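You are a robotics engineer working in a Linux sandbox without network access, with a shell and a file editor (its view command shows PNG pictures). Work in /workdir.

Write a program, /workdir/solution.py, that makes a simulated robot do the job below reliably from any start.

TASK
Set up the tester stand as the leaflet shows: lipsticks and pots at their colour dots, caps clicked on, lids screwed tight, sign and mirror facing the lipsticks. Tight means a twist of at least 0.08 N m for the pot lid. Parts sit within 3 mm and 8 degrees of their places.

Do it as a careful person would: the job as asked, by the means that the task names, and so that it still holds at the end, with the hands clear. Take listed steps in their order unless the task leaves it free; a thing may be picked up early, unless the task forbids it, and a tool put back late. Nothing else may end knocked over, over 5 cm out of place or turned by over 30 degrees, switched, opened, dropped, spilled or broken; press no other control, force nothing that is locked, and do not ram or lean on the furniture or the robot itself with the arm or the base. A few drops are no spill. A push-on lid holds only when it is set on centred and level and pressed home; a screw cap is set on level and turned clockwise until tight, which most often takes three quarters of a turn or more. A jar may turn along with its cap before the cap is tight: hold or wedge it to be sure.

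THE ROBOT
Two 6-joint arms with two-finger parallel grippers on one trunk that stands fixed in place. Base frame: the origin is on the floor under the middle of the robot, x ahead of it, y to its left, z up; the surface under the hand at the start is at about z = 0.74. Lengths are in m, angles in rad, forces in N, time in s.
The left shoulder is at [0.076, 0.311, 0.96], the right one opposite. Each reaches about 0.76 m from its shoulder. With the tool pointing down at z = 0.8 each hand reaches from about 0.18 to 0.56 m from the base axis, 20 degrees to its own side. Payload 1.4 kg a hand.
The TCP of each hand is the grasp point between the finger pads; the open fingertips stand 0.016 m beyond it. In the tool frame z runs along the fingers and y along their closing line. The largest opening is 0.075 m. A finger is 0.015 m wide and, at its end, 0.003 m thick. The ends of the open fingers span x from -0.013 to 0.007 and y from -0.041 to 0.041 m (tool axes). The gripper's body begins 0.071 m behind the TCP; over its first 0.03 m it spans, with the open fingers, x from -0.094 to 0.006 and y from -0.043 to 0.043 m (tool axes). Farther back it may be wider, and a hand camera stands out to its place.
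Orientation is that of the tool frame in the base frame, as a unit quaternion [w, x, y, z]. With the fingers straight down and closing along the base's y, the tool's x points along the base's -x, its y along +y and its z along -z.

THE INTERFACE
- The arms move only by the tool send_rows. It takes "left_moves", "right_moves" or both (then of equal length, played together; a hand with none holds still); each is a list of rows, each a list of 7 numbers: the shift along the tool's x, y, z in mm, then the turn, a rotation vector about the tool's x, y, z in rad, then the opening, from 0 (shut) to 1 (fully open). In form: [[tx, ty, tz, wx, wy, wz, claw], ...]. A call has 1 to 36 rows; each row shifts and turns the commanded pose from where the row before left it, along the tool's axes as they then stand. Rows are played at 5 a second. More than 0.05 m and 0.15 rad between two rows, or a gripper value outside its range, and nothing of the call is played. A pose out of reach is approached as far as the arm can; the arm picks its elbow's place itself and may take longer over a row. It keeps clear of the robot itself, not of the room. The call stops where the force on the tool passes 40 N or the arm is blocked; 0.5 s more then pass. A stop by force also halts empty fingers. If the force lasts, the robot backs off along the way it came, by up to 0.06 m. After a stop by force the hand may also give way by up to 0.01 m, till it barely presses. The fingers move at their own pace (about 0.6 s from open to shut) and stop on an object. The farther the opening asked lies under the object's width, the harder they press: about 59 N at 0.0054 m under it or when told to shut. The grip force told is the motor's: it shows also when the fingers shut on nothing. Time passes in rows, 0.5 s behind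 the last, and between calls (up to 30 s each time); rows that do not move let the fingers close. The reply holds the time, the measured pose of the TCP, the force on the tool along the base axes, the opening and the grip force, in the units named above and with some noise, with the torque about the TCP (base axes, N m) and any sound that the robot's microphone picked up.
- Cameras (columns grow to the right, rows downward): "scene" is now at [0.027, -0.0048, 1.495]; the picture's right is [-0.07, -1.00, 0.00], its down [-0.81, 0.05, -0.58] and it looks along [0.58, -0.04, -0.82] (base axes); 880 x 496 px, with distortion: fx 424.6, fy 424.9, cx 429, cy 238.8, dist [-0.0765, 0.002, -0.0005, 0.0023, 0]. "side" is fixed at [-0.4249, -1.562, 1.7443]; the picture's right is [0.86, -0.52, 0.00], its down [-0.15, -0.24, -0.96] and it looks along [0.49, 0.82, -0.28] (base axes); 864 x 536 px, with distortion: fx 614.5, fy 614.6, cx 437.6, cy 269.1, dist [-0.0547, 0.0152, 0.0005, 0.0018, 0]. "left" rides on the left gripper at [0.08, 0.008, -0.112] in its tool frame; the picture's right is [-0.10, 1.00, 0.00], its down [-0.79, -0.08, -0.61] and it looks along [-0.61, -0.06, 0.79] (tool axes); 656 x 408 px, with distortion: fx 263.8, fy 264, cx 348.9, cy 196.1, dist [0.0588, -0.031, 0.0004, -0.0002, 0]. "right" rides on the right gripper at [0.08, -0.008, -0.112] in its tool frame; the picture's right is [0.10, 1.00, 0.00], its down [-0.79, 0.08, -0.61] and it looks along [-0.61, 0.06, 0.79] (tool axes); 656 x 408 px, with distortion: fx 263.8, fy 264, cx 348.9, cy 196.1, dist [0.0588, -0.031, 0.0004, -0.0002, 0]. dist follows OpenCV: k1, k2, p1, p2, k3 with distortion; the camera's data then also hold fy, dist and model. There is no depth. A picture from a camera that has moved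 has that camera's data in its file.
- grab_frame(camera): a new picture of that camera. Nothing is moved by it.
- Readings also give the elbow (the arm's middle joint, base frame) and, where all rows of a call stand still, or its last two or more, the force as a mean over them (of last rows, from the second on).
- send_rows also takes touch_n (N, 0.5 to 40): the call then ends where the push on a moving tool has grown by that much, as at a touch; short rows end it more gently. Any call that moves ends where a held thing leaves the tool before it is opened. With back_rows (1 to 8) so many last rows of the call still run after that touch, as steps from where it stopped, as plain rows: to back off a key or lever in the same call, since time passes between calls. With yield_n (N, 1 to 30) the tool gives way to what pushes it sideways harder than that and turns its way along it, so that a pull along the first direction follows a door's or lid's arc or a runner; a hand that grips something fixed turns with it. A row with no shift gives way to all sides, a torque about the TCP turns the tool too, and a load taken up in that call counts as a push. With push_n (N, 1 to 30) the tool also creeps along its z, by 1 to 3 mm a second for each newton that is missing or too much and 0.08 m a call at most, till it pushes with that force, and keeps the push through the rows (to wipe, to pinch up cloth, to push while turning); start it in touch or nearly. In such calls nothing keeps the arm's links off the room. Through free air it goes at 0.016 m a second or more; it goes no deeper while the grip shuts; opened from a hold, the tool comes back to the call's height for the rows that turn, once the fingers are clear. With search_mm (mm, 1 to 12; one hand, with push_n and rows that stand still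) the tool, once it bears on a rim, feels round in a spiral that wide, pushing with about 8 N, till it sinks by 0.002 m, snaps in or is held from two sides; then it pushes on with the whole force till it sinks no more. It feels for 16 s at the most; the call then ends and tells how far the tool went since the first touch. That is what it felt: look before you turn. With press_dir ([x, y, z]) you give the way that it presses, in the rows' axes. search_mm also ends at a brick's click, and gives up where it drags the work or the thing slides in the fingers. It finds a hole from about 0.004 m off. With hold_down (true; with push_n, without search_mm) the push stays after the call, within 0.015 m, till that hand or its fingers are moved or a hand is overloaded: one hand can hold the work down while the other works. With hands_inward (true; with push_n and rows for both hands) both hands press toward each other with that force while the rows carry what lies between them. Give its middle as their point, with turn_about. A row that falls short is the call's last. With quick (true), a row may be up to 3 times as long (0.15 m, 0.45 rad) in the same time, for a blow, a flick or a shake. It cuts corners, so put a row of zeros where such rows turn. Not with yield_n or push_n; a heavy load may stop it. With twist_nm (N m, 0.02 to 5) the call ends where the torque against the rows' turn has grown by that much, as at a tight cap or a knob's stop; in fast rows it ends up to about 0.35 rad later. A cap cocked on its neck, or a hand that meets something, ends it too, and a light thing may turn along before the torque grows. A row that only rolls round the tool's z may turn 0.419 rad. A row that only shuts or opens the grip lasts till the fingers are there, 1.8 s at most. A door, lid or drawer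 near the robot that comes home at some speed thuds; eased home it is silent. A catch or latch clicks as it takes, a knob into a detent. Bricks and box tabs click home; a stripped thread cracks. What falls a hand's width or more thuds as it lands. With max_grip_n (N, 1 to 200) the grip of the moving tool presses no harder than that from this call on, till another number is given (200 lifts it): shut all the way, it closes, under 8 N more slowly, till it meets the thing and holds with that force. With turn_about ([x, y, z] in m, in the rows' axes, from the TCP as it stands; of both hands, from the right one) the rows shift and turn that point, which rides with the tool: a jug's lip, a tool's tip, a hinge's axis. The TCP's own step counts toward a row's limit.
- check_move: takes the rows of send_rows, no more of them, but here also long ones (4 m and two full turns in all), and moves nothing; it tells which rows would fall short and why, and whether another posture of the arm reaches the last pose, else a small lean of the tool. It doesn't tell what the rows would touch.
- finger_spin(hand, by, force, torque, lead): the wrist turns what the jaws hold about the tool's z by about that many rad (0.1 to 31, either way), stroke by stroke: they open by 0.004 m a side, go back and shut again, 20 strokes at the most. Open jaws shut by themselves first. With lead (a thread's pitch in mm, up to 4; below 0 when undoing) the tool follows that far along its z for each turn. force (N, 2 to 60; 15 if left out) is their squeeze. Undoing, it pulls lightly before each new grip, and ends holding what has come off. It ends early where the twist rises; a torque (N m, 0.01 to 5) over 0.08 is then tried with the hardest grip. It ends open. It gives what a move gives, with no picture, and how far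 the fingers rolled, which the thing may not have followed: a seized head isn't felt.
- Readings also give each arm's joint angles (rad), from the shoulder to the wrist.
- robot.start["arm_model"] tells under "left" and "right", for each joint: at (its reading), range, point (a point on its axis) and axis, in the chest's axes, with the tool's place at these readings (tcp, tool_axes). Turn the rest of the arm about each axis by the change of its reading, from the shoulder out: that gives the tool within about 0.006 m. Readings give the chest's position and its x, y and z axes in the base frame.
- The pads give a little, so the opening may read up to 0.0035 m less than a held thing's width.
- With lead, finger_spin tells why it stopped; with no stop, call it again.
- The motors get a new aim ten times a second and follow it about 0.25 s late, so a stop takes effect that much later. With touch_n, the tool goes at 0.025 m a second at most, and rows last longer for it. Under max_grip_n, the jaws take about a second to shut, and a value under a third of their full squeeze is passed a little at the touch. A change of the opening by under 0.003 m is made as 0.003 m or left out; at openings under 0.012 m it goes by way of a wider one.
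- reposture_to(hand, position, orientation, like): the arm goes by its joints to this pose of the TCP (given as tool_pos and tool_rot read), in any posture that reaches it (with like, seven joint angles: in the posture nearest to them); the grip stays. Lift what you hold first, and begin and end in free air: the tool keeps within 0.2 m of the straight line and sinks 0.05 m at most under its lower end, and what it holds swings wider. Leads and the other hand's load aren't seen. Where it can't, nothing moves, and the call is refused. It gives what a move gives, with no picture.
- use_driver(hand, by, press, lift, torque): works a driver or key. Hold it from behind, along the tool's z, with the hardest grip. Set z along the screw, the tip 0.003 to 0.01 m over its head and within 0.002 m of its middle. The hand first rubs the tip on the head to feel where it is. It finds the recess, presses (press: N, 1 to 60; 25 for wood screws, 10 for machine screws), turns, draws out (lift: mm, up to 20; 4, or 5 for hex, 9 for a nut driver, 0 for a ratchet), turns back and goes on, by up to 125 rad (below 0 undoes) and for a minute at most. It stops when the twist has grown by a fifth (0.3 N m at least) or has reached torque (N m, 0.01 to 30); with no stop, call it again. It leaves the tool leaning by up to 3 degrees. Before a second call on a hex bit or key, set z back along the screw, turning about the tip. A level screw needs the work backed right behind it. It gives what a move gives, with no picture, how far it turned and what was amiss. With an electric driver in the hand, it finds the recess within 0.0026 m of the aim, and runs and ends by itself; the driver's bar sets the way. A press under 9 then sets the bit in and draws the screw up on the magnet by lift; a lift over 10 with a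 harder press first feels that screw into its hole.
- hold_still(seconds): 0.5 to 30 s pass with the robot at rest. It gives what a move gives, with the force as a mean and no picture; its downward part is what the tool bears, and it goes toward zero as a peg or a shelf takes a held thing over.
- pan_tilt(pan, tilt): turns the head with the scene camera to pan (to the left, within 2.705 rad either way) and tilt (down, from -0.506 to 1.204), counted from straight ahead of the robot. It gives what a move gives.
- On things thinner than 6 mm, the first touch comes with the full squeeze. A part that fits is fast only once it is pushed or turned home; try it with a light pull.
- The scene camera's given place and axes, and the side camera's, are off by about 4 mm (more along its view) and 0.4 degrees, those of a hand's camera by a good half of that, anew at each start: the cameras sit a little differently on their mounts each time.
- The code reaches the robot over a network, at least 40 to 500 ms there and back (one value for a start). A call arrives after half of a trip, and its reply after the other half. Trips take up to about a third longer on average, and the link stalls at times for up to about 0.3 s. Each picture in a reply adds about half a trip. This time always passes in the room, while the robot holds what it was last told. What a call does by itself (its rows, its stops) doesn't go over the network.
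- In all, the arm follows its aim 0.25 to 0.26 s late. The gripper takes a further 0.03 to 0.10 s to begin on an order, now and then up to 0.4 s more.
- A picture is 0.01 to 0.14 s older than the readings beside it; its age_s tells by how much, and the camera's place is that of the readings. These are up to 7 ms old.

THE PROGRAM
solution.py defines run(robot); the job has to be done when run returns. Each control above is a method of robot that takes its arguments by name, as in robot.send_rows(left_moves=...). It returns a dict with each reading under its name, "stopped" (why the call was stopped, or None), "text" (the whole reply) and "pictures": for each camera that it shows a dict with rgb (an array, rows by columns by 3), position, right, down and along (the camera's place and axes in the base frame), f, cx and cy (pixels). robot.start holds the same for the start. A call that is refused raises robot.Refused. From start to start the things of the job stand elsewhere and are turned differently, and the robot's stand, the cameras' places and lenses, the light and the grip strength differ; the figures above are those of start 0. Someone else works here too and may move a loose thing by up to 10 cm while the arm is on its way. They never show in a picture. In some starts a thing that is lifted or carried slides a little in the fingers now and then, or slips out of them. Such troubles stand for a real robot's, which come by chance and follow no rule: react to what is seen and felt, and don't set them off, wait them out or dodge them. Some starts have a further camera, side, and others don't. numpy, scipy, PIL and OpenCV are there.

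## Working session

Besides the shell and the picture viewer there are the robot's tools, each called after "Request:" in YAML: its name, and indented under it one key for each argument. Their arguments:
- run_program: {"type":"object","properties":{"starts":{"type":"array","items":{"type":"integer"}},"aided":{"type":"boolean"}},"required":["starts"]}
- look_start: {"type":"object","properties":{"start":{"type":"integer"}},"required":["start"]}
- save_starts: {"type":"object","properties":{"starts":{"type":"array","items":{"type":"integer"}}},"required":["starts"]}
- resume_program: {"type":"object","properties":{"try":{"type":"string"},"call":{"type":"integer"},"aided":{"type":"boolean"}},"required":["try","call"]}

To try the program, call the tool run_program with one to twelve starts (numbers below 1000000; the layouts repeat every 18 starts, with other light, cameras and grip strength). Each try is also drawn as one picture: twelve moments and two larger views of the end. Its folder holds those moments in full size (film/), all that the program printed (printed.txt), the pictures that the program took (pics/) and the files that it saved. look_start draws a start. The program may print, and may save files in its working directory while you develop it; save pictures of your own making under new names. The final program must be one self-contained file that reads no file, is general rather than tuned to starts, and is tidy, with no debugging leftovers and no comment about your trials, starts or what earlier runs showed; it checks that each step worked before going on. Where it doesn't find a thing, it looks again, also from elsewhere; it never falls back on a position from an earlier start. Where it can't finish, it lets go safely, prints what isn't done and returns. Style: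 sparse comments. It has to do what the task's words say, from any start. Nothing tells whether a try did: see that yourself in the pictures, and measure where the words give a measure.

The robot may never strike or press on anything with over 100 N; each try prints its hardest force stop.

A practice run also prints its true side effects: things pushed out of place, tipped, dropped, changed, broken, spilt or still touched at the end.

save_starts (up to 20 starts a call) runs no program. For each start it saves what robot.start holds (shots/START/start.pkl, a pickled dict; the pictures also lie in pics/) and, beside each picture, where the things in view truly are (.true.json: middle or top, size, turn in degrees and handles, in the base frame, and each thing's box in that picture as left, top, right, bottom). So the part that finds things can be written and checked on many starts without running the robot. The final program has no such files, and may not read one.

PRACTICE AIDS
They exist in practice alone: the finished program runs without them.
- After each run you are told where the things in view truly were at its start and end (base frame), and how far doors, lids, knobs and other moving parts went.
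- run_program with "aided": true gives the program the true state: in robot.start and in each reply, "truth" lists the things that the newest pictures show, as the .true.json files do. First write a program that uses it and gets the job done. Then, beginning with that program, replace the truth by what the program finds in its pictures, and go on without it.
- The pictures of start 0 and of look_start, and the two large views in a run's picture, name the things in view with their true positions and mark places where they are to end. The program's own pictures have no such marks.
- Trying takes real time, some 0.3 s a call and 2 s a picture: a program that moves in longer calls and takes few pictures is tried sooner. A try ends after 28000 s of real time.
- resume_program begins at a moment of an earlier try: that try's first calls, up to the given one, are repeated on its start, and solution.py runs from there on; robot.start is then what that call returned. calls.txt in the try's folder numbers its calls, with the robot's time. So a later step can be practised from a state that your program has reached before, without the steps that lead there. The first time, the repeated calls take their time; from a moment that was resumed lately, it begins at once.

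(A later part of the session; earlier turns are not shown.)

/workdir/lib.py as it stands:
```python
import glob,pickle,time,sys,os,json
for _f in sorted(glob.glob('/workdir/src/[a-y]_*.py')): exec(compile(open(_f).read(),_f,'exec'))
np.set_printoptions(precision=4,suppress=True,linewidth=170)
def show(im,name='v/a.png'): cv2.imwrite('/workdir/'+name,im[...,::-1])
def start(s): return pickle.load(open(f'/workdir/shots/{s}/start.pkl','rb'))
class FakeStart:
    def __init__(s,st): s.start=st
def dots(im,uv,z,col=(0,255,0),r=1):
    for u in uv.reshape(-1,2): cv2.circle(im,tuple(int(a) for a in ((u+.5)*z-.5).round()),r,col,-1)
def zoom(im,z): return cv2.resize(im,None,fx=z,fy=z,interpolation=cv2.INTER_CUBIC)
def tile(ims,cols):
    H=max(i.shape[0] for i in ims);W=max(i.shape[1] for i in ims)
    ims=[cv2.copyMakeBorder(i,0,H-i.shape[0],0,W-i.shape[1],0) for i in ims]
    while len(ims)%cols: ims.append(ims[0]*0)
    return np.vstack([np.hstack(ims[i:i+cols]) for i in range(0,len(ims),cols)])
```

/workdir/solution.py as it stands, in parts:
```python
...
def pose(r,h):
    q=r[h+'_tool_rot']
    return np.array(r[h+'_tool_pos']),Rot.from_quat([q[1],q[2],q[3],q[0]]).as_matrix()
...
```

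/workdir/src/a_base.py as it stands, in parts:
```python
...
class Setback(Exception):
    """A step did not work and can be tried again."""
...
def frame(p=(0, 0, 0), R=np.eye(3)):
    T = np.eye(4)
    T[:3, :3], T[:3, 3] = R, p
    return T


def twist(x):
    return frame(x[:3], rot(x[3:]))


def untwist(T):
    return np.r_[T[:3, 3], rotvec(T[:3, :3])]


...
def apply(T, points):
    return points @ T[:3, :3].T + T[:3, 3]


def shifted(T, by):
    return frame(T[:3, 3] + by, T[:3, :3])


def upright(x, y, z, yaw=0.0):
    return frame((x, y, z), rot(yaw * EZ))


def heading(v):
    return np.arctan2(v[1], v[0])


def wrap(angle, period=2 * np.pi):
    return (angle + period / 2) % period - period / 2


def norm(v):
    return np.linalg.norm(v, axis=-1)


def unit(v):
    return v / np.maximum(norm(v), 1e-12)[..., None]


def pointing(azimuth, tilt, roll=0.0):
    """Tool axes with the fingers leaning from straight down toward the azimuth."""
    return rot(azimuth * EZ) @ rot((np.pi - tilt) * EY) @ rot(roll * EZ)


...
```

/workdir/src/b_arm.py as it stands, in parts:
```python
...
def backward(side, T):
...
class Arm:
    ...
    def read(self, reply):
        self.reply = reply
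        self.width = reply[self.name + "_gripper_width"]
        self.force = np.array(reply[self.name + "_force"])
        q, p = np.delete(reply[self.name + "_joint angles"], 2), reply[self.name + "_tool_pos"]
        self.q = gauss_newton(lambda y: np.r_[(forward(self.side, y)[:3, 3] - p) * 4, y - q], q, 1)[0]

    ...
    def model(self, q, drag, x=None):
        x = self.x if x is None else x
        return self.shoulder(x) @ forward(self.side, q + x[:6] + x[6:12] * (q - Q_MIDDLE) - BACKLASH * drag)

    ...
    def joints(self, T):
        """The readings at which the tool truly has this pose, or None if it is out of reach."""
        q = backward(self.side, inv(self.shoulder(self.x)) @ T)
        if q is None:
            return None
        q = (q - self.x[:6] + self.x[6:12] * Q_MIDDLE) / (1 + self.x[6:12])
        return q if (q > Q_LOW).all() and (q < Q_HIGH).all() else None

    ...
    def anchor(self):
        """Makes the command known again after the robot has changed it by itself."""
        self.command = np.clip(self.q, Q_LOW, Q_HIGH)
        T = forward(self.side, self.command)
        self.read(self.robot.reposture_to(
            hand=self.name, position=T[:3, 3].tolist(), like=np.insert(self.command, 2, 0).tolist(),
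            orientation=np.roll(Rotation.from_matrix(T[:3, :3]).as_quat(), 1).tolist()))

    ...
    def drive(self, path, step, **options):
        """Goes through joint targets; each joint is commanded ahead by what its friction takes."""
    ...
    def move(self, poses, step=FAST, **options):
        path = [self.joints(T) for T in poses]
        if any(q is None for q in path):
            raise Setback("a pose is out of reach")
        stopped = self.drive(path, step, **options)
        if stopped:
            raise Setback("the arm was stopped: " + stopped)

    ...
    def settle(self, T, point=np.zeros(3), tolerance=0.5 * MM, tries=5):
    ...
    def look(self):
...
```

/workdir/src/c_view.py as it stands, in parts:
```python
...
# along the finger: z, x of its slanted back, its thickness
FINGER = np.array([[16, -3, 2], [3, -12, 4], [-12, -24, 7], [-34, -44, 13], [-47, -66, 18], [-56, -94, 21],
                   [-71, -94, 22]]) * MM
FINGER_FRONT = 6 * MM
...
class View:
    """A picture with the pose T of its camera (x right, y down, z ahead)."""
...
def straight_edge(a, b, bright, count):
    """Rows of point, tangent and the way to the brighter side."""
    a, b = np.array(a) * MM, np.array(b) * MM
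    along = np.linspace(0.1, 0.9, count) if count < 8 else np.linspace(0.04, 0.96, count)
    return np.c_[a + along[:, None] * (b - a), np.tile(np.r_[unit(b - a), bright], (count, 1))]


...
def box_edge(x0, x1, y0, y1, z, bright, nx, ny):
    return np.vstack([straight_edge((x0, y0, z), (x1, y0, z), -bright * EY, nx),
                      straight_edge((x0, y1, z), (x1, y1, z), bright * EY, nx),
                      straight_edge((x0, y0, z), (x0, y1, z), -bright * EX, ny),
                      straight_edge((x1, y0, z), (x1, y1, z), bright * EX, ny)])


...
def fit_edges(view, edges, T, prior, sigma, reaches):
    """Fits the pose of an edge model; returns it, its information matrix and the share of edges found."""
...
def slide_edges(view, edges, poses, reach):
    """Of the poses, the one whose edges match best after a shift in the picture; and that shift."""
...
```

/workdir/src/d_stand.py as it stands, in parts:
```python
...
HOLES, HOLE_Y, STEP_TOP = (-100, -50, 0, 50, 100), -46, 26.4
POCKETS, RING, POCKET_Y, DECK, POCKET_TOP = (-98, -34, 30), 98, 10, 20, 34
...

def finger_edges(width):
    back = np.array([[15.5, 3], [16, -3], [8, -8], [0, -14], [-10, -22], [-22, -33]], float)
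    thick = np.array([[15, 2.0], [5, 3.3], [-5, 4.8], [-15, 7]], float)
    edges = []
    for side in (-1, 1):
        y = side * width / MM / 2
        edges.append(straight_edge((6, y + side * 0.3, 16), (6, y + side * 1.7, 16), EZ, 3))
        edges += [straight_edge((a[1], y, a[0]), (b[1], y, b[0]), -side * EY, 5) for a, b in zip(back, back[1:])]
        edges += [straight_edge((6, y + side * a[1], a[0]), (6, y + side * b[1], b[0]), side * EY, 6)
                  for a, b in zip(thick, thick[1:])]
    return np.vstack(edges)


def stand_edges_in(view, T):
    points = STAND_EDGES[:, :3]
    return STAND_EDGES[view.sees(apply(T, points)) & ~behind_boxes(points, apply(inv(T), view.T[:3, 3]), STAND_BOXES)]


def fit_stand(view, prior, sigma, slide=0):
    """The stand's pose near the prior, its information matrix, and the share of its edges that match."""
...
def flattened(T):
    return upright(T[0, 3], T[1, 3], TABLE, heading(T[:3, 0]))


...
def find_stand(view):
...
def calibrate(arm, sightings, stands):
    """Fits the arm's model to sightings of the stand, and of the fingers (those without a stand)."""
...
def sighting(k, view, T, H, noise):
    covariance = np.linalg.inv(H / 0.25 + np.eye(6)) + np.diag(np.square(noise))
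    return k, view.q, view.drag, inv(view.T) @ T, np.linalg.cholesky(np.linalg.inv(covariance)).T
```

View /workdir/v/a.png

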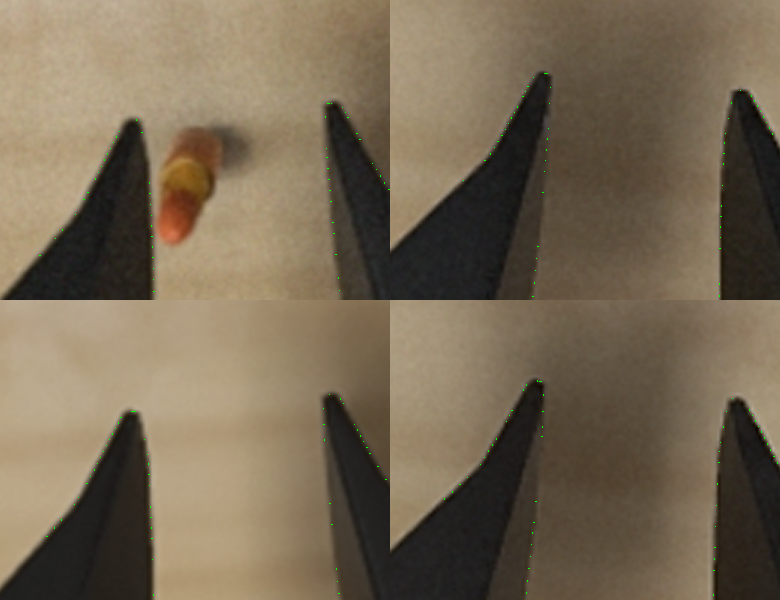

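```bash
cd /workdir; python - <<'E'
s=open('src/d_stand.py').read()
a=s.index('def finger_edges');b=s.index('def stand_edges_in')
s=s[:a]+'''def fit_fingers(view):
    """The tool's pose as its fingers show it, with the information matrix and the share of edges that match."""
    inner = np.array([[4, 0, 16], [-4.9, 0, 16], [-12.2, 0, 8], [-18.7, 0, 0], [-24.9, 0, -10], [-32.5, 0, -22]])
    outer = np.array([[6, 2.9, 15], [6.6, 4.3, 5], [7.1, 5.6, -5], [7.6, 7.3, -15], [8.1, 11, -25]])
    tip = np.array([[6, 0.5, 16], [6, 1.3, 16]])
    edges = []
    for side in (-1, 1):
        for line, bright in ((inner, -side * EY), (outer, side * EY), (tip, EZ)):
            line = (line + (view.width / MM / 2 + 0.4) * EY) * (1, side, 1)
            edges += [straight_edge(a, b, bright, 4) for a, b in zip(line, line[1:])]
    edges = np.vstack(edges)
    view.free[:] = 1
    T, shift = slide_edges(view, edges, [shifted(view.tool, view.T[:3, 2] * d) for d in np.arange(-9, 10, 3) * MM], 20)
    T = shifted(T, view.T[:3, :2] @ (shift / view.f * 0.145))
    return fit_edges(view, edges, T, view.tool, [0.004] * 3 + [0.006] * 3, (4, 3, 2, 1.5, 1.5))


'''+s[b:]
open('src/d_stand.py','w').write(s)
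s=open('src/c_view.py').read()
s=s.replace("[[16, -3, 2], [3, -12, 4], [-12, -24, 7], [-34, -44, 13]","[[16, -4, 3], [3, -14, 4.5], [-12, -25, 7], [-34, -44, 14]")
open('src/c_view.py','w').write(s)
E
cat > src/f_space.py <<'E'
# ---------------------------------------------------------------- free space

def solid(T, size, cylinder=False):
    """An obstacle that stands on the origin of T."""
    return inv(T @ frame(size[2] / 2 * EZ)), np.array(size) / 2, cylinder


def block(low, high, T=np.eye(4)):
    low, high = np.array(low), np.array(high)
    return solid(T @ frame(np.r_[(low + high)[:2] / 2, low[2]]), high - low)


def distances(points, obstacle):
    back, half, cylinder = obstacle
    p = np.abs(apply(back, points))
    if cylinder:
        p = np.stack([np.hypot(p[..., 0], p[..., 1]), 0 * p[..., 0], p[..., 2]], -1)
    return norm(np.maximum(p - half, 0)) + np.minimum((p - half).max(-1), 0)


def clearance(points, obstacles, enough=0.03):
    low, high = points.min(0), points.max(0)
    near = [o for o in obstacles if distances((low + high) / 2, o) < norm(high - low) / 2 + enough]
    return min([enough] + [distances(points, o).min() for o in near])


def hand_points(opening):
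    """Points on the surface of the fingers, the gripper's body and the camera, in the tool frame."""
    points = []
    for z in np.array([16, 10, 3, -4, -12, -20, -28, -37, -47, -56, -70]) * MM:
        back, thick = (np.interp(-z, -FINGER[:, 0], FINGER[:, i]) for i in (1, 2))
        for x in np.linspace(back, FINGER_FRONT, int((FINGER_FRONT - back) / 0.013) + 2):
            points += [(x, side * (opening / 2 + y), z) for side in (-1, 1) for y in (0, thick)]
    points += itertools.product(np.linspace(-0.094, 0.006, 7), np.linspace(-0.044, 0.044, 7), (-0.06, -0.088))
    points += itertools.product((-0.096, -0.07, -0.015), (-0.025, 0, 0.025), (-0.115, -0.15))
    points += itertools.product((0.07, 0.087, 0.104), (-0.02, 0, 0.02), (-0.104, -0.136))
    points += [(x, 0, -0.118) for x in (0.01, 0.03, 0.05)]
    return np.array(points)


def wrist_points(arm, q):
    """Points on the wrist's motors, which do not roll with the tool."""
    points = itertools.product((-0.135, -0.1, -0.044, -0.015), (-0.028, 0.028), (-0.138, -0.195))
    return apply(arm.model(np.r_[q[:5], 0], 0), np.array(list(points)))


ROBOT_PLATE = block((-0.2, -0.44, 0.83), (0.17, 0.44, 0.9))


E
cat > src/g_job.py <<'E'
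# ---------------------------------------------------------------- the job

SAFE = TABLE + 0.135
WORK = upright(0.345, -0.025, TABLE, -np.pi / 2)
LOOSE = (0.05, 0.05, 0.05, 0.2, 0.2, 0.2)
# azimuth from the arm's own direction, tilt, roll (degrees), distance, place along the stand
SIGHTS = ((0, 10, 0, 0.16, 0), (0, 10, 55, 0.13, 0.05), (25, 25, -40, 0.13, -0.05), (-25, 25, -70, 0.13, 0.04),
          (0, 35, 20, 0.17, -0.03), (-10, -10, 0, 0.11, 0))


class Cell:
    """The robot and what it knows of the table."""

    def __init__(self, robot):
        self.robot = robot
        self.left, self.right = Arm(robot, "left"), Arm(robot, "right")
        self.active = None
        self.head = np.eye(4)
        self.stand = None
        self.stands, self.sightings = [], {self.left: [], self.right: []}
        self.fixed = [ROBOT_PLATE]
        self.parts = []

    def use(self, arm):
        if self.active not in (None, arm):
            self.park(self.active)
        self.active = arm

    def raised(self, arm, T, height=SAFE):
        """Joints for T lifted until hand and load pass over everything, and drawn in where reach demands it."""
        points = hand_points(arm.opening)
        if arm.held:
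            points = np.vstack([points, apply(arm.hold, arm.held.corners())])
        T = shifted(T, max(0, height - apply(T, points)[:, 2].min()) * EZ)
        inward = unit(np.r_[(0.06, -0.3 * arm.side) - T[:2, 3], 0])
        for back in np.arange(0, 0.2, 0.01):
            q = arm.joints(shifted(T, inward * back))
            if q is not None:
                return q
        return arm.joints(T) if arm.joints(T) is not None else None

    def route(self, arm, T):
        goal = arm.joints(T)
        if goal is None:
            raise Setback("a pose is out of reach")
        up, over = self.raised(arm, arm.pose()), self.raised(arm, T)
        up, over = arm.q if up is None else up, goal if over is None else over
        count = int(np.abs(over - up).max() / 0.4) + 1
        across = [self.raised(arm, arm.model(up + (over - up) * i / count, 0)) for i in range(1, count)]
        path = [arm.q]
        for q in [up, *across, over, goal]:
            if q is not None and np.abs(q - path[-1]).max() > 0.012:
                path.append(q)
        return path[1:-1] + [goal]

    def travel(self, arm, T, step=FAST):
        self.use(arm)
        stopped = arm.drive(self.route(arm, T), step)
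        if stopped:
            raise Setback("the arm was stopped on its way: " + stopped)

    def park(self, arm):
        self.active = arm
        self.travel(arm, frame((0.24, -0.52 * arm.side, 0.97), pointing(-0.8 * arm.side, 0.1)))
        self.active = None

    def overview(self):
        if self.active:
            self.park(self.active)
        view = View(self.robot.grab_frame(camera="scene")["pictures"]["scene"])
        view.T = self.head @ view.T
        return view

    def locate_stand(self):
        for _ in range(3):
            T = find_stand(self.overview())
            if T is not None:
                self.stand = flattened(T)
                if self.head is not None and not self.stands:
                    self.head = self.stand @ inv(T) @ self.head
                return self.stand
        raise Setback("the stand is not to be seen")

    def facing(self, arm, target, azimuth=0.0, tilt=0.0, roll=0.0, distance=0.13):
        """A reachable pose from which the hand camera sees the target clear of the fingers."""
        radial = heading(target - (0.06, -0.3 * arm.side, 0))
        for more in np.radians(np.arange(0, 50, 5)):
            R = pointing(radial + azimuth, tilt + more, roll)
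            T = frame(target - R[:, 2] * distance, R)
            points = apply(T, hand_points(arm.opening))
            T = shifted(T, max(0, SAFE - points[:, 2].min()) * EZ)
            if arm.joints(T) is not None and clearance(apply(T, hand_points(arm.opening)), self.fixed) > 0.015:
                return T
        return None

    def sight_stand(self, arm, sights):
        """Looks at the stand from several sides and calibrates the arm on it."""
        self.stands.append(self.stand)
        k, sightings = len(self.stands) - 1, self.sightings[arm]
        for azimuth, tilt, roll, distance, along in sights:
            target = apply(self.stand, np.array([along, 0, 0.03]))
            T = self.facing(arm, target, *np.radians((azimuth, tilt, roll)), distance)
            if T is None:
                continue
            self.travel(arm, T)
            view = arm.look()
            seen, H, share = fit_stand(view, self.stand, LOOSE, 55 if len(sightings) < 3 else 24)
            if share > 0.6:
                sightings.append(sighting(k, view, seen, H, (3e-4, 3e-4, 3e-4, 1e-3, 1e-3, 1e-3)))
                misfit = calibrate(arm, sightings, self.stands)
                print(arm.name, round(share, 2), (untwist(inv(self.stand) @ seen) * 1e3).round(1), misfit.round(1))

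    def sight_fingers(self, arm):
        view = arm.look()
        seen, H, share = fit_fingers(view)
        print("fingers", share, (untwist(inv(view.tool) @ seen) * 1e3).round(1))
        if share > 0.6:
            self.sightings[arm].append(sighting(None, view, seen, H, (2e-4, 2e-4, 2e-4, 5e-3, 5e-3, 5e-3)))
            calibrate(arm, self.sightings[arm], self.stands)

    def see_stand(self, view):
        """The stand's pose in this view's own terms, or None if it is not where it was."""
        for slide in (0, 12):
            T, _, share = fit_stand(view, self.stand, (0.004, 0.004, 0.001, 0.003, 0.003, 0.02), slide)
            if share > 0.6:
                self.stand = flattened(T)
                return T
        return None

    def stand_grips(self):
        """Tool poses in the stand's frame, with the opening to come in with and the width of the grip."""
        for tilt in np.radians((0, 10, 20, 30)):
            for azimuth in (np.pi / 2, -np.pi / 2):
                yield tilt, (-2, POCKET_Y), pointing(azimuth, tilt), 0.046, 0.0264
            for azimuth, x in itertools.product((0, np.pi), POCKETS[1:]):
                yield tilt + 0.2, (x, POCKET_Y + 2), pointing(azimuth, tilt), 0.058, 0.0462

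    def stand_paths(self, goal):
        turn = wrap(heading(goal[:3, 0]) - heading(self.stand[:3, 0]))
        for turn in {turn, turn - np.sign(turn) * 2 * np.pi if abs(turn) > 2.6 else turn}:
            for share, first in itertools.product((1, 0.75, 0.5), (0.2, 0.5, 0.75)):
                yield 2 * (1 - share) * abs(turn), [
                    upright(*(self.stand[:3, 3] + (goal - self.stand)[:3, 3] * min(t, 1)),
                            heading(self.stand[:3, 0]) + share * turn * np.clip((t - first) / (1 - first), 0, 1))
                    for t in np.linspace(0, 1, 9)]

    def shift_stand(self, arm, goal):
        outline = box_edge(-140, 140, -75, 75, 14, 1, 24, 12)[:, :3]
        obstacles = self.fixed + [part.solid() for part in self.parts]
        options = []
        for cost, path in self.stand_paths(goal):
            cost += 30 * (0.03 - min(clearance(apply(T, outline), obstacles) for T in path[2:]))
            for awkward, (x, y), R, opening, width in self.stand_grips():
                grip = frame(np.array([x, y, DECK + 4]) * MM - R @ (0, 0, 0.015), R)
                poses = [shifted(path[0] @ grip, 0.04 * EZ)] + [T @ grip for T in path]
                if all(arm.joints(T) is not None for T in poses):
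                    gap = min(clearance(apply(T, hand_points(opening)), self.fixed) for T in poses[1::4])
                    options.append((cost + awkward + 50 * (0.03 - gap), path, grip, opening, width))
        if not options:
            raise Setback("the stand is out of reach")
        cost, path, grip, opening, width = min(options, key=lambda option: option[0])
        print("stand grip", cost, grip[:3, 3], np.degrees(np.arccos(-grip[2, 2])), width)
        arm.opening = opening
        self.travel(arm, shifted(self.stand @ grip, 0.04 * EZ))
        for height in (0.022, 0):
            seen = self.see_stand(arm.look())
            if seen is None or norm(seen[:2, 3] - path[0][:2, 3]) > 0.015:
                raise Setback("the stand has been moved")
            print("seen", (untwist(inv(path[0]) @ seen) * 1e3).round(1))
            print("miss", arm.settle(shifted(seen @ grip, height * EZ), tolerance=1 * MM) * 1e3)
        if abs(arm.grip(0) - width) > 0.005:
            arm.grip(opening)
            raise Setback("the grip missed the stand")
        print("width", arm.width)
        arm.line(shifted(arm.pose(), 0.016 * EZ))
        print("lifted", arm.force, (untwist(inv(seen) @ fit_stand(arm.look(), shifted(seen, 0.016 * EZ), LOOSE, 12)[0]) * 1e3).round(1))
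        arm.move([shifted(T @ grip, 0.016 * EZ) for T in path[1:]], 0.02)
        print("carried", arm.force, (untwist(inv(path[-1]) @ fit_stand(arm.look(), shifted(path[-1], 0.016 * EZ), LOOSE, 12)[0]) * 1e3).round(1))
        arm.line(shifted(path[-1] @ grip, -1 * MM * EZ))
        arm.grip(opening)
        arm.line(shifted(arm.pose(), 0.04 * EZ))
        self.stand = path[-1]


E
cat > src/z_dev.py <<'E'
class Recorder:
    """Development only: keeps every call and reply."""
    def __init__(s, robot):
        s.robot, s.Refused, s.log = robot, robot.Refused, []
        s.start = robot.start
        s.truth = robot.start.get('truth')
        s.log.append(('start', {}, s.pack(robot.start)))
    def pack(s, r):
        r = dict(r)
        r['pictures'] = {c: {**p, 'rgb': cv2.imencode('.png', p['rgb'])[1]} for c, p in (r.get('pictures') or {}).items() if c != 'side'}
        return r
    def __getattr__(s, name):
        def call(**k):
            r = getattr(s.robot, name)(**k)
            s.log.append((name, k, s.pack(r)))
            if r.get('truth') and k.get('camera') == 'scene': s.truth = r['truth']
            s.clock = r.get('clock', getattr(s, 'clock', 0))
            if r.get('stopped'): print('STOPPED', len(s.log) - 1, r['stopped'])
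            for line in r['text'].split('\n'):
                if 'sound' in line or 'hear' in line: print('SOUND', len(s.log) - 1, line)
            return r
        return call


_run = run


def run(robot):
    import pickle, traceback, time
    np.set_printoptions(precision=4, suppress=True, linewidth=170)
    rec = Recorder(robot)
    try:
        _run(rec)
    except Exception:
        print(traceback.format_exc())
    finally:
        print('cpu', round(time.process_time()), 'calls', len(rec.log))
        pickle.dump(rec.log, open('log.pkl', 'wb'))
E
cat > build.sh <<'E'
#!/bin/bash
# build.sh [experiment file]: assembles solution.py
cd /workdir; cat src/[a-y]_*.py $1 src/z_dev.py > solution.py; python -c "import ast;ast.parse(open('solution.py').read())"
E
chmod +x build.sh; mkdir -p exp; cat > exp/e1.py <<'E'
def run(robot):
    c=Cell(robot)
    for arm in (c.left,c.right):
        arm.anchor();arm.opening=OPEN;c.park(arm)
    robot.pan_tilt(pan=-0.08,tilt=1.0)
    c.locate_stand()
    for arm in (c.left,c.right):
        c.travel(arm,frame((.3,-.25*arm.side,.93),pointing(0,-.15)));c.sight_fingers(arm)
        c.sight_stand(arm,SIGHTS[:5])
    for i in range(4):
        d=untwist(inv(WORK)@c.stand)
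        if norm(d[:2])<.015 and abs(d[5])<.08: break
        try: c.shift_stand(c.right,WORK)
        except Setback as e: print(e)
        c.locate_stand();print('stand',untwist(inv(WORK)@c.stand),robot.truth[0])
    for arm in (c.left,c.right):
        c.sight_stand(arm,SIGHTS);print((arm.x*1e3).round(1))
        for i in range(5):
            p=apply(c.stand,np.array([HOLES[i]*MM,HOLE_Y*MM,.06]))
            T=frame(p,pointing(heading(p-(.06,-.3*arm.side,0)),0.1))
            c.travel(arm,shifted(T,.04*EZ));n=len(robot.log)
            arm.move([T],SLOW);m0=(arm.pose()-T)[:3,3]
            m=arm.settle(T,tolerance=.3*MM,tries=8);n=len(robot.log)-n;S=c.stand
            seen=c.see_stand(arm.look());c.stand=S
            print('settle',(m0*1e3).round(1),(m*1e3).round(1),n,'seen',((apply(seen@inv(S),p)-p)*1e3).round(1))
        print((arm.lag*1e3).round())
    c.park(arm)
E
./build.sh exp/e1.py
```

```text
(no output)
```

Request:
run_program:
  starts: [0,6,8]
  aided: true

```text
start 0: the program ran to its end; ended at 117 s after 71 calls; force stops 0; side effects: none; picture: runs/007_start0/film.png
truly, at the start (base frame, m): tester stand middle [0.519, -0.083, 0.76], turned -86.0 degrees; tester lipstick middle [0.53, 0.165, 0.78], turned -90.0 degrees; tester lipstick middle [0.346, 0.301, 0.774], turned 80.0 degrees; tester lipstick middle [0.47, 0.115, 0.78], turned -90.0 degrees; tester lipstick middle [0.53, 0.215, 0.78], turned -90.0 degrees; tester lipstick middle [0.369, 0.204, 0.774], turned 170.0 degrees; cream pot middle [0.491, -0.428, 0.764], turned 50.0 degrees; cream pot middle [0.461, -0.271, 0.764], turned 135.0 degrees; cream pot middle [0.475, -0.37, 0.764], turned -90.0 degrees; swab cup middle [0.65, -0.292, 0.78], turned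 -179.0 degrees; tester sign middle [0.655, 0.19, 0.796], turned -90.0 degrees; tester mirror middle [0.655, -0.415, 0.796], turned -90.0 degrees; lipstick cap middle [0.602, 0.295, 0.756], turned 79.0 degrees; lipstick cap middle [0.6, 0.223, 0.756], turned 100.0 degrees; lipstick cap middle [0.568, 0.17, 0.756], turned -78.0 degrees; lipstick cap middle [0.576, 0.113, 0.756], turned -125.0 degrees
truly, at the end (base frame, m): tester stand middle [0.359, -0.036, 0.76], turned -91.0 degrees; tester lipstick middle [0.525, 0.18, 0.78], turned -95.0 degrees; tester lipstick middle [0.346, 0.301, 0.774], turned 80.0 degrees; tester lipstick middle [0.461, 0.136, 0.78], turned -94.0 degrees; tester lipstick middle [0.529, 0.23, 0.78], turned -95.0 degrees; tester lipstick middle [0.369, 0.204, 0.774], turned 170.0 degrees; cream pot middle [0.491, -0.428, 0.764], turned 50.0 degrees; cream pot middle [0.461, -0.271, 0.764], turned 135.0 degrees; cream pot middle [0.475, -0.37, 0.764], turned -90.0 degrees; swab cup middle [0.65, -0.292, 0.78], turned -179.0 degrees; tester sign middle [0.652, 0.195, 0.796], turned -95.0 degrees; tester mirror middle [0.655, -0.415, 0.796], turned -90.0 degrees; lipstick cap middle [0.604, 0.302, 0.755], turned 171.0 degrees; lipstick cap middle [0.603, 0.232, 0.756], turned 6.0 degrees; lipstick cap middle [0.566, 0.182, 0.756], turned 5.0 degrees; lipstick cap middle [0.57, 0.122, 0.756], turned -40.0 degrees
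fingers 0.925 [ 0.  -2.  -3.9  3.1  1.  -2.3]
left 0.96 [  5.9   5.9   6.9  33.7  -4.4 -36.6] [0.5 0. ]
left 0.95 [0.1 0.8 2.  4.4 1.5 6.2] [0.5 0.7 0.7]
left 0.95 [0.7 0.4 1.  0.5 0.4 1.9] [0.6 1.5 0.7 0.9]
left 0.9 [ 0.5 -0.3 -0.8  1.8  2.6  2.2] [0.6 1.7 0.7 1.  1.5]
left 0.96 [-1.1  0.6  0.1 -1.   3.   1.3] [1.2 2.1 0.7 0.9 2.  2.4]
fingers 0.9875 [ 3.1 -2.7  0.7  0.2  0.4 -0.3]
right 0.93 [  5.4  -4.7  -1.6 -48.8 -16.1 -16.1] [0.3 0.3]
right 0.93 [ -0.3  -2.2  -2.6 -10.7  -4.1   4.2] [0.5 0.5 0.7]
right 0.94 [-0.5  3.4  0.2  6.4  3.1  1.2] [0.9 1.3 1.  1.1]
right 0.97 [0.5 1.9 0.8 4.2 0.2 2.7] [1.  2.6 1.4 1.6 2.3]
right 0.95 [-2.   1.9  0.6  0.1  0.9  0.4] [1.3 2.4 2.3 2.1 2.7 3. ]
stand grip 0.3490658503988659 [-0.002   0.0049  0.0381] 20.00000000000001 0.0264
seen [-0.3 -0.4 -0.2 -1.1  0.1 -0.4]
miss [ 0.8893 -0.2627  1.4844]
seen [-0.6  1.  -0.  -0.6 -0.  -0.2]
miss [-0.4685  0.1078 -1.7934]
width 0.0264
lifted [-2.8 -2.1 -8. ] [ 2.3  2.9 19.1 36.9  9.6 -4. ]
carried [ 6.9  2.3 -7.6] [  2.3  -2.5  12.2 -29.1  32.  -27.8]
stand [ 0.0154  0.003   0.      0.      0.     -0.0634] {'name': 'tester stand', 'centre': [0.352, -0.038, 0.76], 'size': [0.28, 0.15, 0.04], 'yaw': -94.0, 'tilt': 0, 'foot_top_z': [0.74, 0.78]}
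stand grip 0.0 [-0.002  0.01   0.039] 0.0 0.0264
seen [-1.9 -0.2  0.7 -1.6  0.9 -2. ]
miss [-2.6014 -0.7855 -1.8667]
seen [-1.2 -0.5 -0.6 -1.8 -0.2 -4.4]
miss [0.6898 0.1917 1.0552]
width 0.0264
lifted [ -2.2  -1.4 -10.5] [-2.9 -4.4 12.5 -4.6 10.4  5.5]
carried [-4.4 -7.2 -5.4] [  0.6  -0.6  16.8  -1.3   0.9 -10.6]
Traceback (most recent call last):
  File "solution.py", line 881, in run
    _run(rec)
    ~~~~^^^^^
  File "solution.py", line 836, in run
    c.locate_stand();print('stand',untwist(inv(WORK)@c.stand),robot.truth[0])
    ~~~~~~~~~~~~~~^^
  File "solution.py", line 719, in locate_stand
    raise Setback("the stand is not to be seen")
<run_path>.Setback: the stand is not to be seen

cpu 9 calls 72

start 6: the program ran to its end; ended at 91 s after 54 calls; force stops 0; side effects: none; picture: runs/007_start6/film.png
truly, at the start (base frame, m): tester stand middle [0.526, -0.065, 0.76], turned 165.0 degrees; tester lipstick middle [0.53, 0.165, 0.78], turned -90.0 degrees; tester lipstick middle [0.3, 0.301, 0.774], turned -157.0 degrees; tester lipstick middle [0.489, 0.083, 0.78], turned -69.0 degrees; tester lipstick middle [0.537, 0.248, 0.78], turned -138.0 degrees; tester lipstick middle [0.449, 0.229, 0.78], turned 110.0 degrees; cream pot middle [0.475, -0.44, 0.764], turned -90.0 degrees; cream pot middle [0.485, -0.265, 0.764], turned 15.0 degrees; cream pot middle [0.479, -0.333, 0.764], turned 154.0 degrees; swab cup middle [0.629, -0.266, 0.78], turned 87.0 degrees; tester sign middle [0.655, 0.19, 0.796], turned -90.0 degrees; tester mirror middle [0.655, -0.415, 0.796], turned -90.0 degrees; lipstick cap middle [0.572, 0.294, 0.756], turned -79.0 degrees; lipstick cap middle [0.607, 0.224, 0.756], turned -103.0 degrees; lipstick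 cap middle [0.569, 0.154, 0.756], turned 124.0 degrees; lipstick cap middle [0.613, 0.103, 0.756], turned 96.0 degrees
truly, at the end (base frame, m): tester stand middle [0.348, -0.034, 0.76], turned -92.0 degrees; tester lipstick middle [0.52, 0.182, 0.78], turned -95.0 degrees; tester lipstick middle [0.3, 0.301, 0.774], turned -157.0 degrees; tester lipstick middle [0.463, 0.112, 0.78], turned -94.0 degrees; tester lipstick middle [0.534, 0.264, 0.78], turned -143.0 degrees; tester lipstick middle [0.445, 0.253, 0.78], turned 105.0 degrees; cream pot middle [0.475, -0.44, 0.764], turned -90.0 degrees; cream pot middle [0.485, -0.265, 0.764], turned 15.0 degrees; cream pot middle [0.479, -0.333, 0.764], turned 154.0 degrees; swab cup middle [0.629, -0.266, 0.78], turned 87.0 degrees; tester sign middle [0.646, 0.195, 0.796], turned -95.0 degrees; tester mirror middle [0.655, -0.415, 0.796], turned -90.0 degrees; lipstick cap middle [0.577, 0.302, 0.755], turned -15.0 degrees; lipstick cap middle [0.608, 0.232, 0.756], turned -18.0 degrees; lipstick cap middle [0.561, 0.169, 0.756], turned 27.0 degrees; lipstick cap middle [0.601, 0.113, 0.756], turned -2.0 degrees
fingers 0.9625 [-3.2 -0.9 -0.7  1.3 -0.6 -0.6]
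left 0.95 [  4.4   4.8  -0.8 -19.2  -0.2  16.6] [0.2 0.1]
left 0.96 [-0.7  0.1  1.3 -0.8  0.1 -0.8] [0.3 0.6 0.5]
left 0.93 [ 0.3 -0.  -0.2 -0.3 -1.7 -0.6] [0.3 0.8 0.6 0.2]
left 0.95 [0.1 0.5 0.  0.1 0.5 1.9] [0.3 0.6 0.6 0.6 0.7]
left 0.95 [-1.6 -0.1  0.6 -1.2  0.7  5.5] [0.9 1.8 1.  1.1 1.4 2.6]
fingers 0.975 [ 0.5  2.   4.1 -0.4 -0.   0.1]
right 0.87 [ 12.8  10.9  -2.1  -4.1 -38.8  -0.1] [0.2 0.1]
right 0.93 [ 0.1 -1.1  0.8 -2.9 -4.2  1.7] [0.6 0.7 0.6]
right 0.84 [-0.4  0.6 -0.4  1.9 -1.9 -1.3] [0.8 0.9 1.  0.8]
right 0.94 [ 1.   1.  -1.3 -6.1 -4.1  2. ] [1.3 1.7 1.3 1.2 1.5]
right 0.87 [ 0.2 -0.1 -0.5 -0.5 -1.3 -1.6] [1.3 1.9 1.2 1.1 1.5 0.9]
stand grip 0.37453292519943293 [0.0326 0.012  0.0388] 10.000000000000012 0.0462
seen [ 1.1  1.  -0.4  0.3  1.7 -1.6]
miss [-0.2979 -0.5024 -3.2981]
seen [ 0.8  1.1 -0.1  0.3  1.4 -1.3]
miss [0.1903 0.5206 1.0821]
width 0.0462
lifted [-2.4 -2.5 -9.9] [  2.7   6.6  13.7 106.6  -0.4   0.6]
carried [  6.4   4.1 -12.4] [ 4.4  0.5 13.4  6.  -2.4 -6.9]
Traceback (most recent call last):
  File "solution.py", line 881, in run
    _run(rec)
    ~~~~^^^^^
  File "solution.py", line 836, in run
    c.locate_stand();print('stand',untwist(inv(WORK)@c.stand),robot.truth[0])
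    ~~~~~~~~~~~~~~^^
  File "solution.py", line 719, in locate_stand
    raise Setback("the stand is not to be seen")
<run_path>.Setback: the stand is not to be seen

cpu 7 calls 55

start 8: the program ran to its end; ended at 333 s after 219 calls; force stops 0; side effects: none; picture: runs/007_start8/film.png
truly, at the start (base frame, m): tester stand middle [0.53, -0.101, 0.76], turned 89.0 degrees; tester lipstick middle [0.552, 0.155, 0.78], turned -80.0 degrees; tester lipstick middle [0.29, 0.227, 0.774], turned -30.0 degrees; tester lipstick middle [0.498, 0.049, 0.761], turned -124.0 degrees; tester lipstick middle [0.53, 0.215, 0.78], turned -90.0 degrees; tester lipstick middle [0.503, 0.166, 0.78], turned -61.0 degrees; cream pot middle [0.475, -0.44, 0.764], turned -90.0 degrees; cream pot middle [0.474, -0.291, 0.764], turned 33.0 degrees; cream pot middle [0.462, -0.356, 0.764], turned -106.0 degrees; swab cup middle [0.742, -0.342, 0.757], turned 92.0 degrees; tester sign middle [0.655, 0.19, 0.796], turned -90.0 degrees; tester mirror middle [0.655, -0.415, 0.796], turned -90.0 degrees; lipstick cap middle [0.59, 0.27, 0.767], turned 0.0 degrees; lipstick cap middle [0.599, 0.23, 0.756], turned -53.0 degrees; lipstick cap middle [0.59, 0.165, 0.767], turned 0.0 degrees; lipstick cap middle [0.608, 0.059, 0.75], turned -64.0 degrees
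truly, at the end (base frame, m): tester stand middle [0.358, -0.029, 0.76], turned -93.0 degrees; tester lipstick middle [0.538, 0.172, 0.78], turned -86.0 degrees; tester lipstick middle [0.29, 0.227, 0.774], turned -30.0 degrees; tester lipstick middle [0.298, 0.204, 0.75], turned -45.0 degrees; tester lipstick middle [0.523, 0.234, 0.78], turned -96.0 degrees; tester lipstick middle [0.491, 0.189, 0.78], turned -67.0 degrees; cream pot middle [0.475, -0.44, 0.764], turned -90.0 degrees; cream pot middle [0.474, -0.291, 0.764], turned 33.0 degrees; cream pot middle [0.462, -0.356, 0.764], turned -106.0 degrees; swab cup middle [0.742, -0.342, 0.757], turned 92.0 degrees; tester sign middle [0.644, 0.196, 0.796], turned -96.0 degrees; tester mirror middle [0.655, -0.415, 0.796], turned -90.0 degrees; lipstick cap middle [0.588, 0.283, 0.767], turned -6.0 degrees; lipstick cap middle [0.593, 0.242, 0.756], turned -59.0 degrees; lipstick cap middle [0.577, 0.178, 0.767], turned -6.0 degrees; lipstick cap middle [0.608, 0.059, 0.75], turned -64.0 degrees
miss [-0.5478  0.1697 -1.8043]
seen [ 0.8 -2.5  0.2  0.   0.2  1.6]
miss [-0.4639  0.6489 -0.0527]
width 0.0262
lifted [ -3.   -2.9 -11.3] [ -3.8  -5.3   9.8 -21.1  44.8   8.6]
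carried [ 4.2  1.2 -8.8] [ -5.4  -1.6  15.5  -8.4  28.  -18.5]
stand [ 0.0048  0.0084  0.      0.      0.     -0.0434] {'name': 'tester stand', 'centre': [0.358, -0.029, 0.76], 'size': [0.28, 0.15, 0.04], 'yaw': -93.0, 'tilt': 0, 'foot_top_z': [0.74, 0.78]}
left 0.93 [ 0.4 -0.9 -0.9  1.8 -3.  -2. ] [1.6 2.1 1.6 1.7 1.2 1.8 1.1]
left 0.87 [-0.3 -0.9  0.2 -1.4  1.1 -0.2] [1.6 2.  1.7 1.8 1.3 1.6 1.6 0.8]
left 0.97 [-0.6 -2.  -0.4 -3.3  2.9 -0.2] [1.7 2.5 1.7 1.6 1.1 2.  2.1 0.9 0.7]
left 0.92 [ 0.6 -0.8  0.4  0.7  0.8 -0. ] [1.9 2.6 1.6 1.6 1.2 2.  2.3 1.  0.9 1.5]
left 0.92 [-0.2 -0.6  0.3 -1.5  1.9 -0.7] [2.  2.6 1.5 1.5 1.2 2.2 2.3 1.  0.9 1.7 1.1]
left 0.92 [-1.  -1.3 -0.8  1.4  2.5 -1.8] [2.1 2.5 1.4 1.8 1.4 2.3 3.  1.3 1.1 2.  0.9 3.3]
[ -0.3   6.5   3.3 -18.9  21.   39.6  -1.    5.8   0.8  -4.7   2.5   0.4  -8.5  -2.5   1.2   6.7 -11.1  -3.5   2.5   1.8  -3.9  -1.7   1.2]
settle [-0.7 -1.  -0.3] [-1.4  1.6 -2.4] 9 seen [-1.   1.3 -0.5]
settle [ 0.7 -0.5  0.9] [-0.   0.2 -0.5] 4 seen [-1.3  1.1 -0.4]
settle [ 1.2 -0.4  1.5] [-0.4  0.2 -1.5] 9 seen [-1.5  0.7 -0.2]
settle [ 1.5 -1.6  2.6] [0.5 0.1 1.3] 9 seen [-1.6 -0.1 -0.1]
settle [-0.2  1.5 -1.1] [-1.3  2.3 -0.9] 9 seen [-1.3  0.3 -0.3]
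[[ -6. -41.  -8. -25. -12. -17.]
 [  3.  23.  20.   0.  14.  16.]]
right 0.97 [ 0.5 -1.2 -0.7 -0.2  0.9 -0.7] [1.8 1.2 2.8 1.5 2.3 1.8 0.9]
right 0.94 [ 0.3 -0.8 -0.8  2.1 -0.5  2.8] [1.8 1.1 3.1 1.5 2.5 2.  1.4 2.1]
right 0.93 [ 0.2 -0.4 -0.1 -3.7  1.5 -0.9] [2.1 1.1 3.1 1.3 2.7 2.  0.9 2.2 1.5]
right 0.97 [ 0.4  0.  -0.2  1.  -2.2  2.7] [2.3 1.2 3.  1.4 2.4 2.1 1.6 2.2 2.  1.9]
right 0.96 [ 0.   0.7 -0.1  1.   2.1 -2.3] [2.1 1.4 3.3 1.5 2.2 2.5 1.6 2.4 1.8 2.2 2.7]
right 0.96 [ 1.4 -2.5 -0.1 -3.1 -1.7 -0.9] [2.6 2.5 2.8 1.8 2.4 2.8 2.4 2.5 1.8 2.5 3.1 4.9]
[ 13.9   4.3   2.3  -2.1  28.3 -13.3  -3.    7.3   0.9  -5.5  -0.8   1.8  -2.3  -0.2  -1.8  -3.7 -12.7  -0.4  -0.4  -3.   -3.1   3.8  -0.4]
settle [-1.6  0.3 -0.7] [-0.8 -1.6 -1.7] 9 seen [ 0.  -0.1 -0.2]
settle [-1.6  0.2 -1.7] [ 0.2 -0.8 -1. ] 9 seen [-0.1 -0.2 -0.2]
settle [1.7 0.9 1. ] [-0.1  0.2  0.1] 5 seen [-0.1 -0.4 -0.3]
settle [-0.3 -1.4 -0.6] [ 0.5  0.6 -0. ] 9 seen [-1.2 -0.7 -0.7]
settle [-1.1  0.2  0.6] [-0.  -0.3  0.3] 8 seen [-0.9 -0.4 -0.2]
[[ -5. -27. -14. -21. -11.  -9.]
 [  2.  20.  20.  12.  14.  14.]]
cpu 13 calls 220
```

```bash
cd /workdir; cat >> lib.py <<'E'
def loadlog(run):
    return pickle.load(open(glob.glob(f'/workdir/runs/{run}*/log.pkl')[0],'rb'))
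def unpack(r):
    r=dict(r);r['pictures']={c:{**p,'rgb':cv2.imdecode(p['rgb'],-1)} for c,p in r['pictures'].items()};return r
def commands(log):
    """yields index, hand, list of commanded joints per row, reading after"""
    cmd={};arms={h:Arm(FakeStart(log[0][2]),h) for h in ('left','right')}
    for i,(name,k,r) in enumerate(log):
        if name=='reposture_to':
            cmd[k['hand']]=frame(k['position'],Rotation.from_quat(np.roll(k['orientation'],-1)).as_matrix());arms[k['hand']].read(r)
        if name=='send_rows':
            h='left' if 'left_moves' in k else 'right';a=arms[h];qs=[backward(a.side,cmd[h])];q0=a.q
            for row in k[h+'_moves']:
                cmd[h]=cmd[h]@twist(np.array(row[:6])*[1e-3,1e-3,1e-3,1,1,1]);qs.append(backward(a.side,cmd[h]))
            a.read(r);yield i,h,np.array(qs),q0,a.q,r
E
cat > t.py <<'E'
from lib import *
log=loadlog('007_start8')
C=list(commands(log))
f=lambda x:' '.join('%4d'%round(v*1e3) for v in x)
for i,h,qs,q0,q,r in C:
    if i>168 and i<206: print(i,h[0],len(qs)-1,'dcmd',f(qs[-1]-qs[0]),'| dq',f(q-q0),'| lead',f(qs[-1]-q))
E
python t.py
```

```text
169 r 9 dcmd  277    2  205 -391    9 -112 | dq  266   -3  181 -359   10 -136 | lead    4   32    5  -17   13   11
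170 r 7 dcmd  -21   50   80 -125  -20  -34 | dq  -10   59   59 -118   -2  -16 | lead   -7   22   25  -24   -6   -7
171 r 2 dcmd    0  -48    3   -6   31    0 | dq   -1   -3   11   -7   12    0 | lead   -6  -23   18  -22   14   -7
172 r 2 dcmd    0   -3  -40    0  -27    0 | dq   -1   -1   -5   -8   -3   -2 | lead   -5  -25  -16  -15  -10   -5
173 r 2 dcmd    0   -2    0   37   -5    0 | dq    0    0   -5    8   -2   -1 | lead   -5  -27  -11   14  -13   -4
174 r 1 dcmd    0   -2    0    7   -5    0 | dq    0    0    0    2   -5    0 | lead   -5  -29  -11   19  -13   -4
175 r 1 dcmd    0   -2    0    4   -2    0 | dq    0    0   -2   14   -4    0 | lead   -5  -31   -9    9  -11   -4
176 r 2 dcmd    0    0   36  -48   29    0 | dq    0    0    4  -14    4    0 | lead   -5  -30   23  -25   15   -4
177 r 1 dcmd    0    0    0    0    3    0 | dq    0   -1    1   -3    0    0 | lead   -5  -30   21  -22   17   -4
178 r 2 dcmd    0    0    0   37    0    0 | dq    0    0    5    3    1    0 | lead   -4  -30   16   12   16   -4
180 r 11 dcmd  -51 -167  236  -48   -2   27 | dq  -59 -226  245  -23   -1    7 | lead    4   28    7  -13   15   16
181 r 7 dcmd  -14   61   67 -121  -27    1 | dq   -4   68   51 -115   -4    1 | lead   -7   20   23  -19   -8   16
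182 r 2 dcmd    0  -55    0   -1   36    0 | dq   -1   -3   10   -7    9    2 | lead   -6  -32   13  -13   19   14
183 r 2 dcmd    0   -4  -38   30  -32    0 | dq   -1   -1  -16   11   -4    0 | lead   -5  -35   -9    7   -9   14
184 r 2 dcmd    0   -2   38  -26   -1    0 | dq    0   -8   18   -9    0    0 | lead   -5  -29   11  -11  -11   14
185 r 2 dcmd    0   56  -34   25   -1    0 | dq    1    3   -5    0    0    0 | lead   -6   25  -18   14  -12   14
186 r 1 dcmd    0    3   -4    2    0    0 | dq    0    8  -12    7   -3    0 | lead   -5   20  -10    9   -9   14
187 r 2 dcmd    0  -54   31  -26   33    0 | dq    0   -3    6   -4    7    0 | lead   -5  -32   15  -13   16   14
188 r 2 dcmd    0   -3    0    0  -33    0 | dq    0   -1    0    0   -4    0 | lead   -5  -34   14  -13  -13   14
189 r 1 dcmd    0    0    0   -2   -2    0 | dq   -1    0    0    0    0    2 | lead   -4  -33   14  -15  -14   12
191 r 9 dcmd  -68 -148  172   34   29   -1 | dq  -76 -202  172   40    6   -4 | lead    4   21   14  -22    9   15
192 r 7 dcmd  -11   69   63 -138  -30    1 | dq   -5   70   58 -141  -13    2 | lead   -2   20   19  -19   -8   14
193 r 1 dcmd    0    0    3    0   -6    0 | dq    1    1    1   -1   -1    2 | lead   -3   20   22  -17  -14   12
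194 r 2 dcmd    0    0    0   36   29    0 | dq   -1    0    3    8    3   -2 | lead   -2   20   19   10   13   14
195 r 2 dcmd    0    0    0  -34  -31    0 | dq    0    3    0   -3   -7    0 | lead   -2   17   19  -21  -11   14
196 r 2 dcmd    0  -53    0   -3   29    0 | dq    0   -8    5   -9    4    2 | lead   -2  -28   14  -15   14   12
198 r 9 dcmd  -87 -141  133   69    6   -2 | dq  -96 -189  124   78    8   -4 | lead    7   20   23  -25   12   13
199 r 7 dcmd    2   78   65 -148  -25    0 | dq    3   78   70 -153   -3    2 | lead    6   20   17  -20   -9   11
200 r 1 dcmd    0    0    0   -5   -6    0 | dq    3    2    0   -5    0    0 | lead    2   18   18  -20  -16   11
201 r 2 dcmd    0    0    0    0   36    0 | dq   -3    2    1   -6    3    0 | lead    5   16   17  -14   17   11
202 r 2 dcmd    0    0    0   29  -38    0 | dq    1    0    1    3   -7    0 | lead    4   16   16   12  -13   11
203 r 2 dcmd    0    0  -34    8   35    0 | dq    0    0   -3    9    7    0 | lead    4   16  -14   11   15   11
204 r 2 dcmd    0    0    0  -36    0    0 | dq    0    0   -4  -10    2    0 | lead    4   16  -11  -14   13   11
205 r 2 dcmd    0    0    0   39  -33    0 | dq    0    0   -1   13   -7    0 | lead    4   16  -10   12  -13   11
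```

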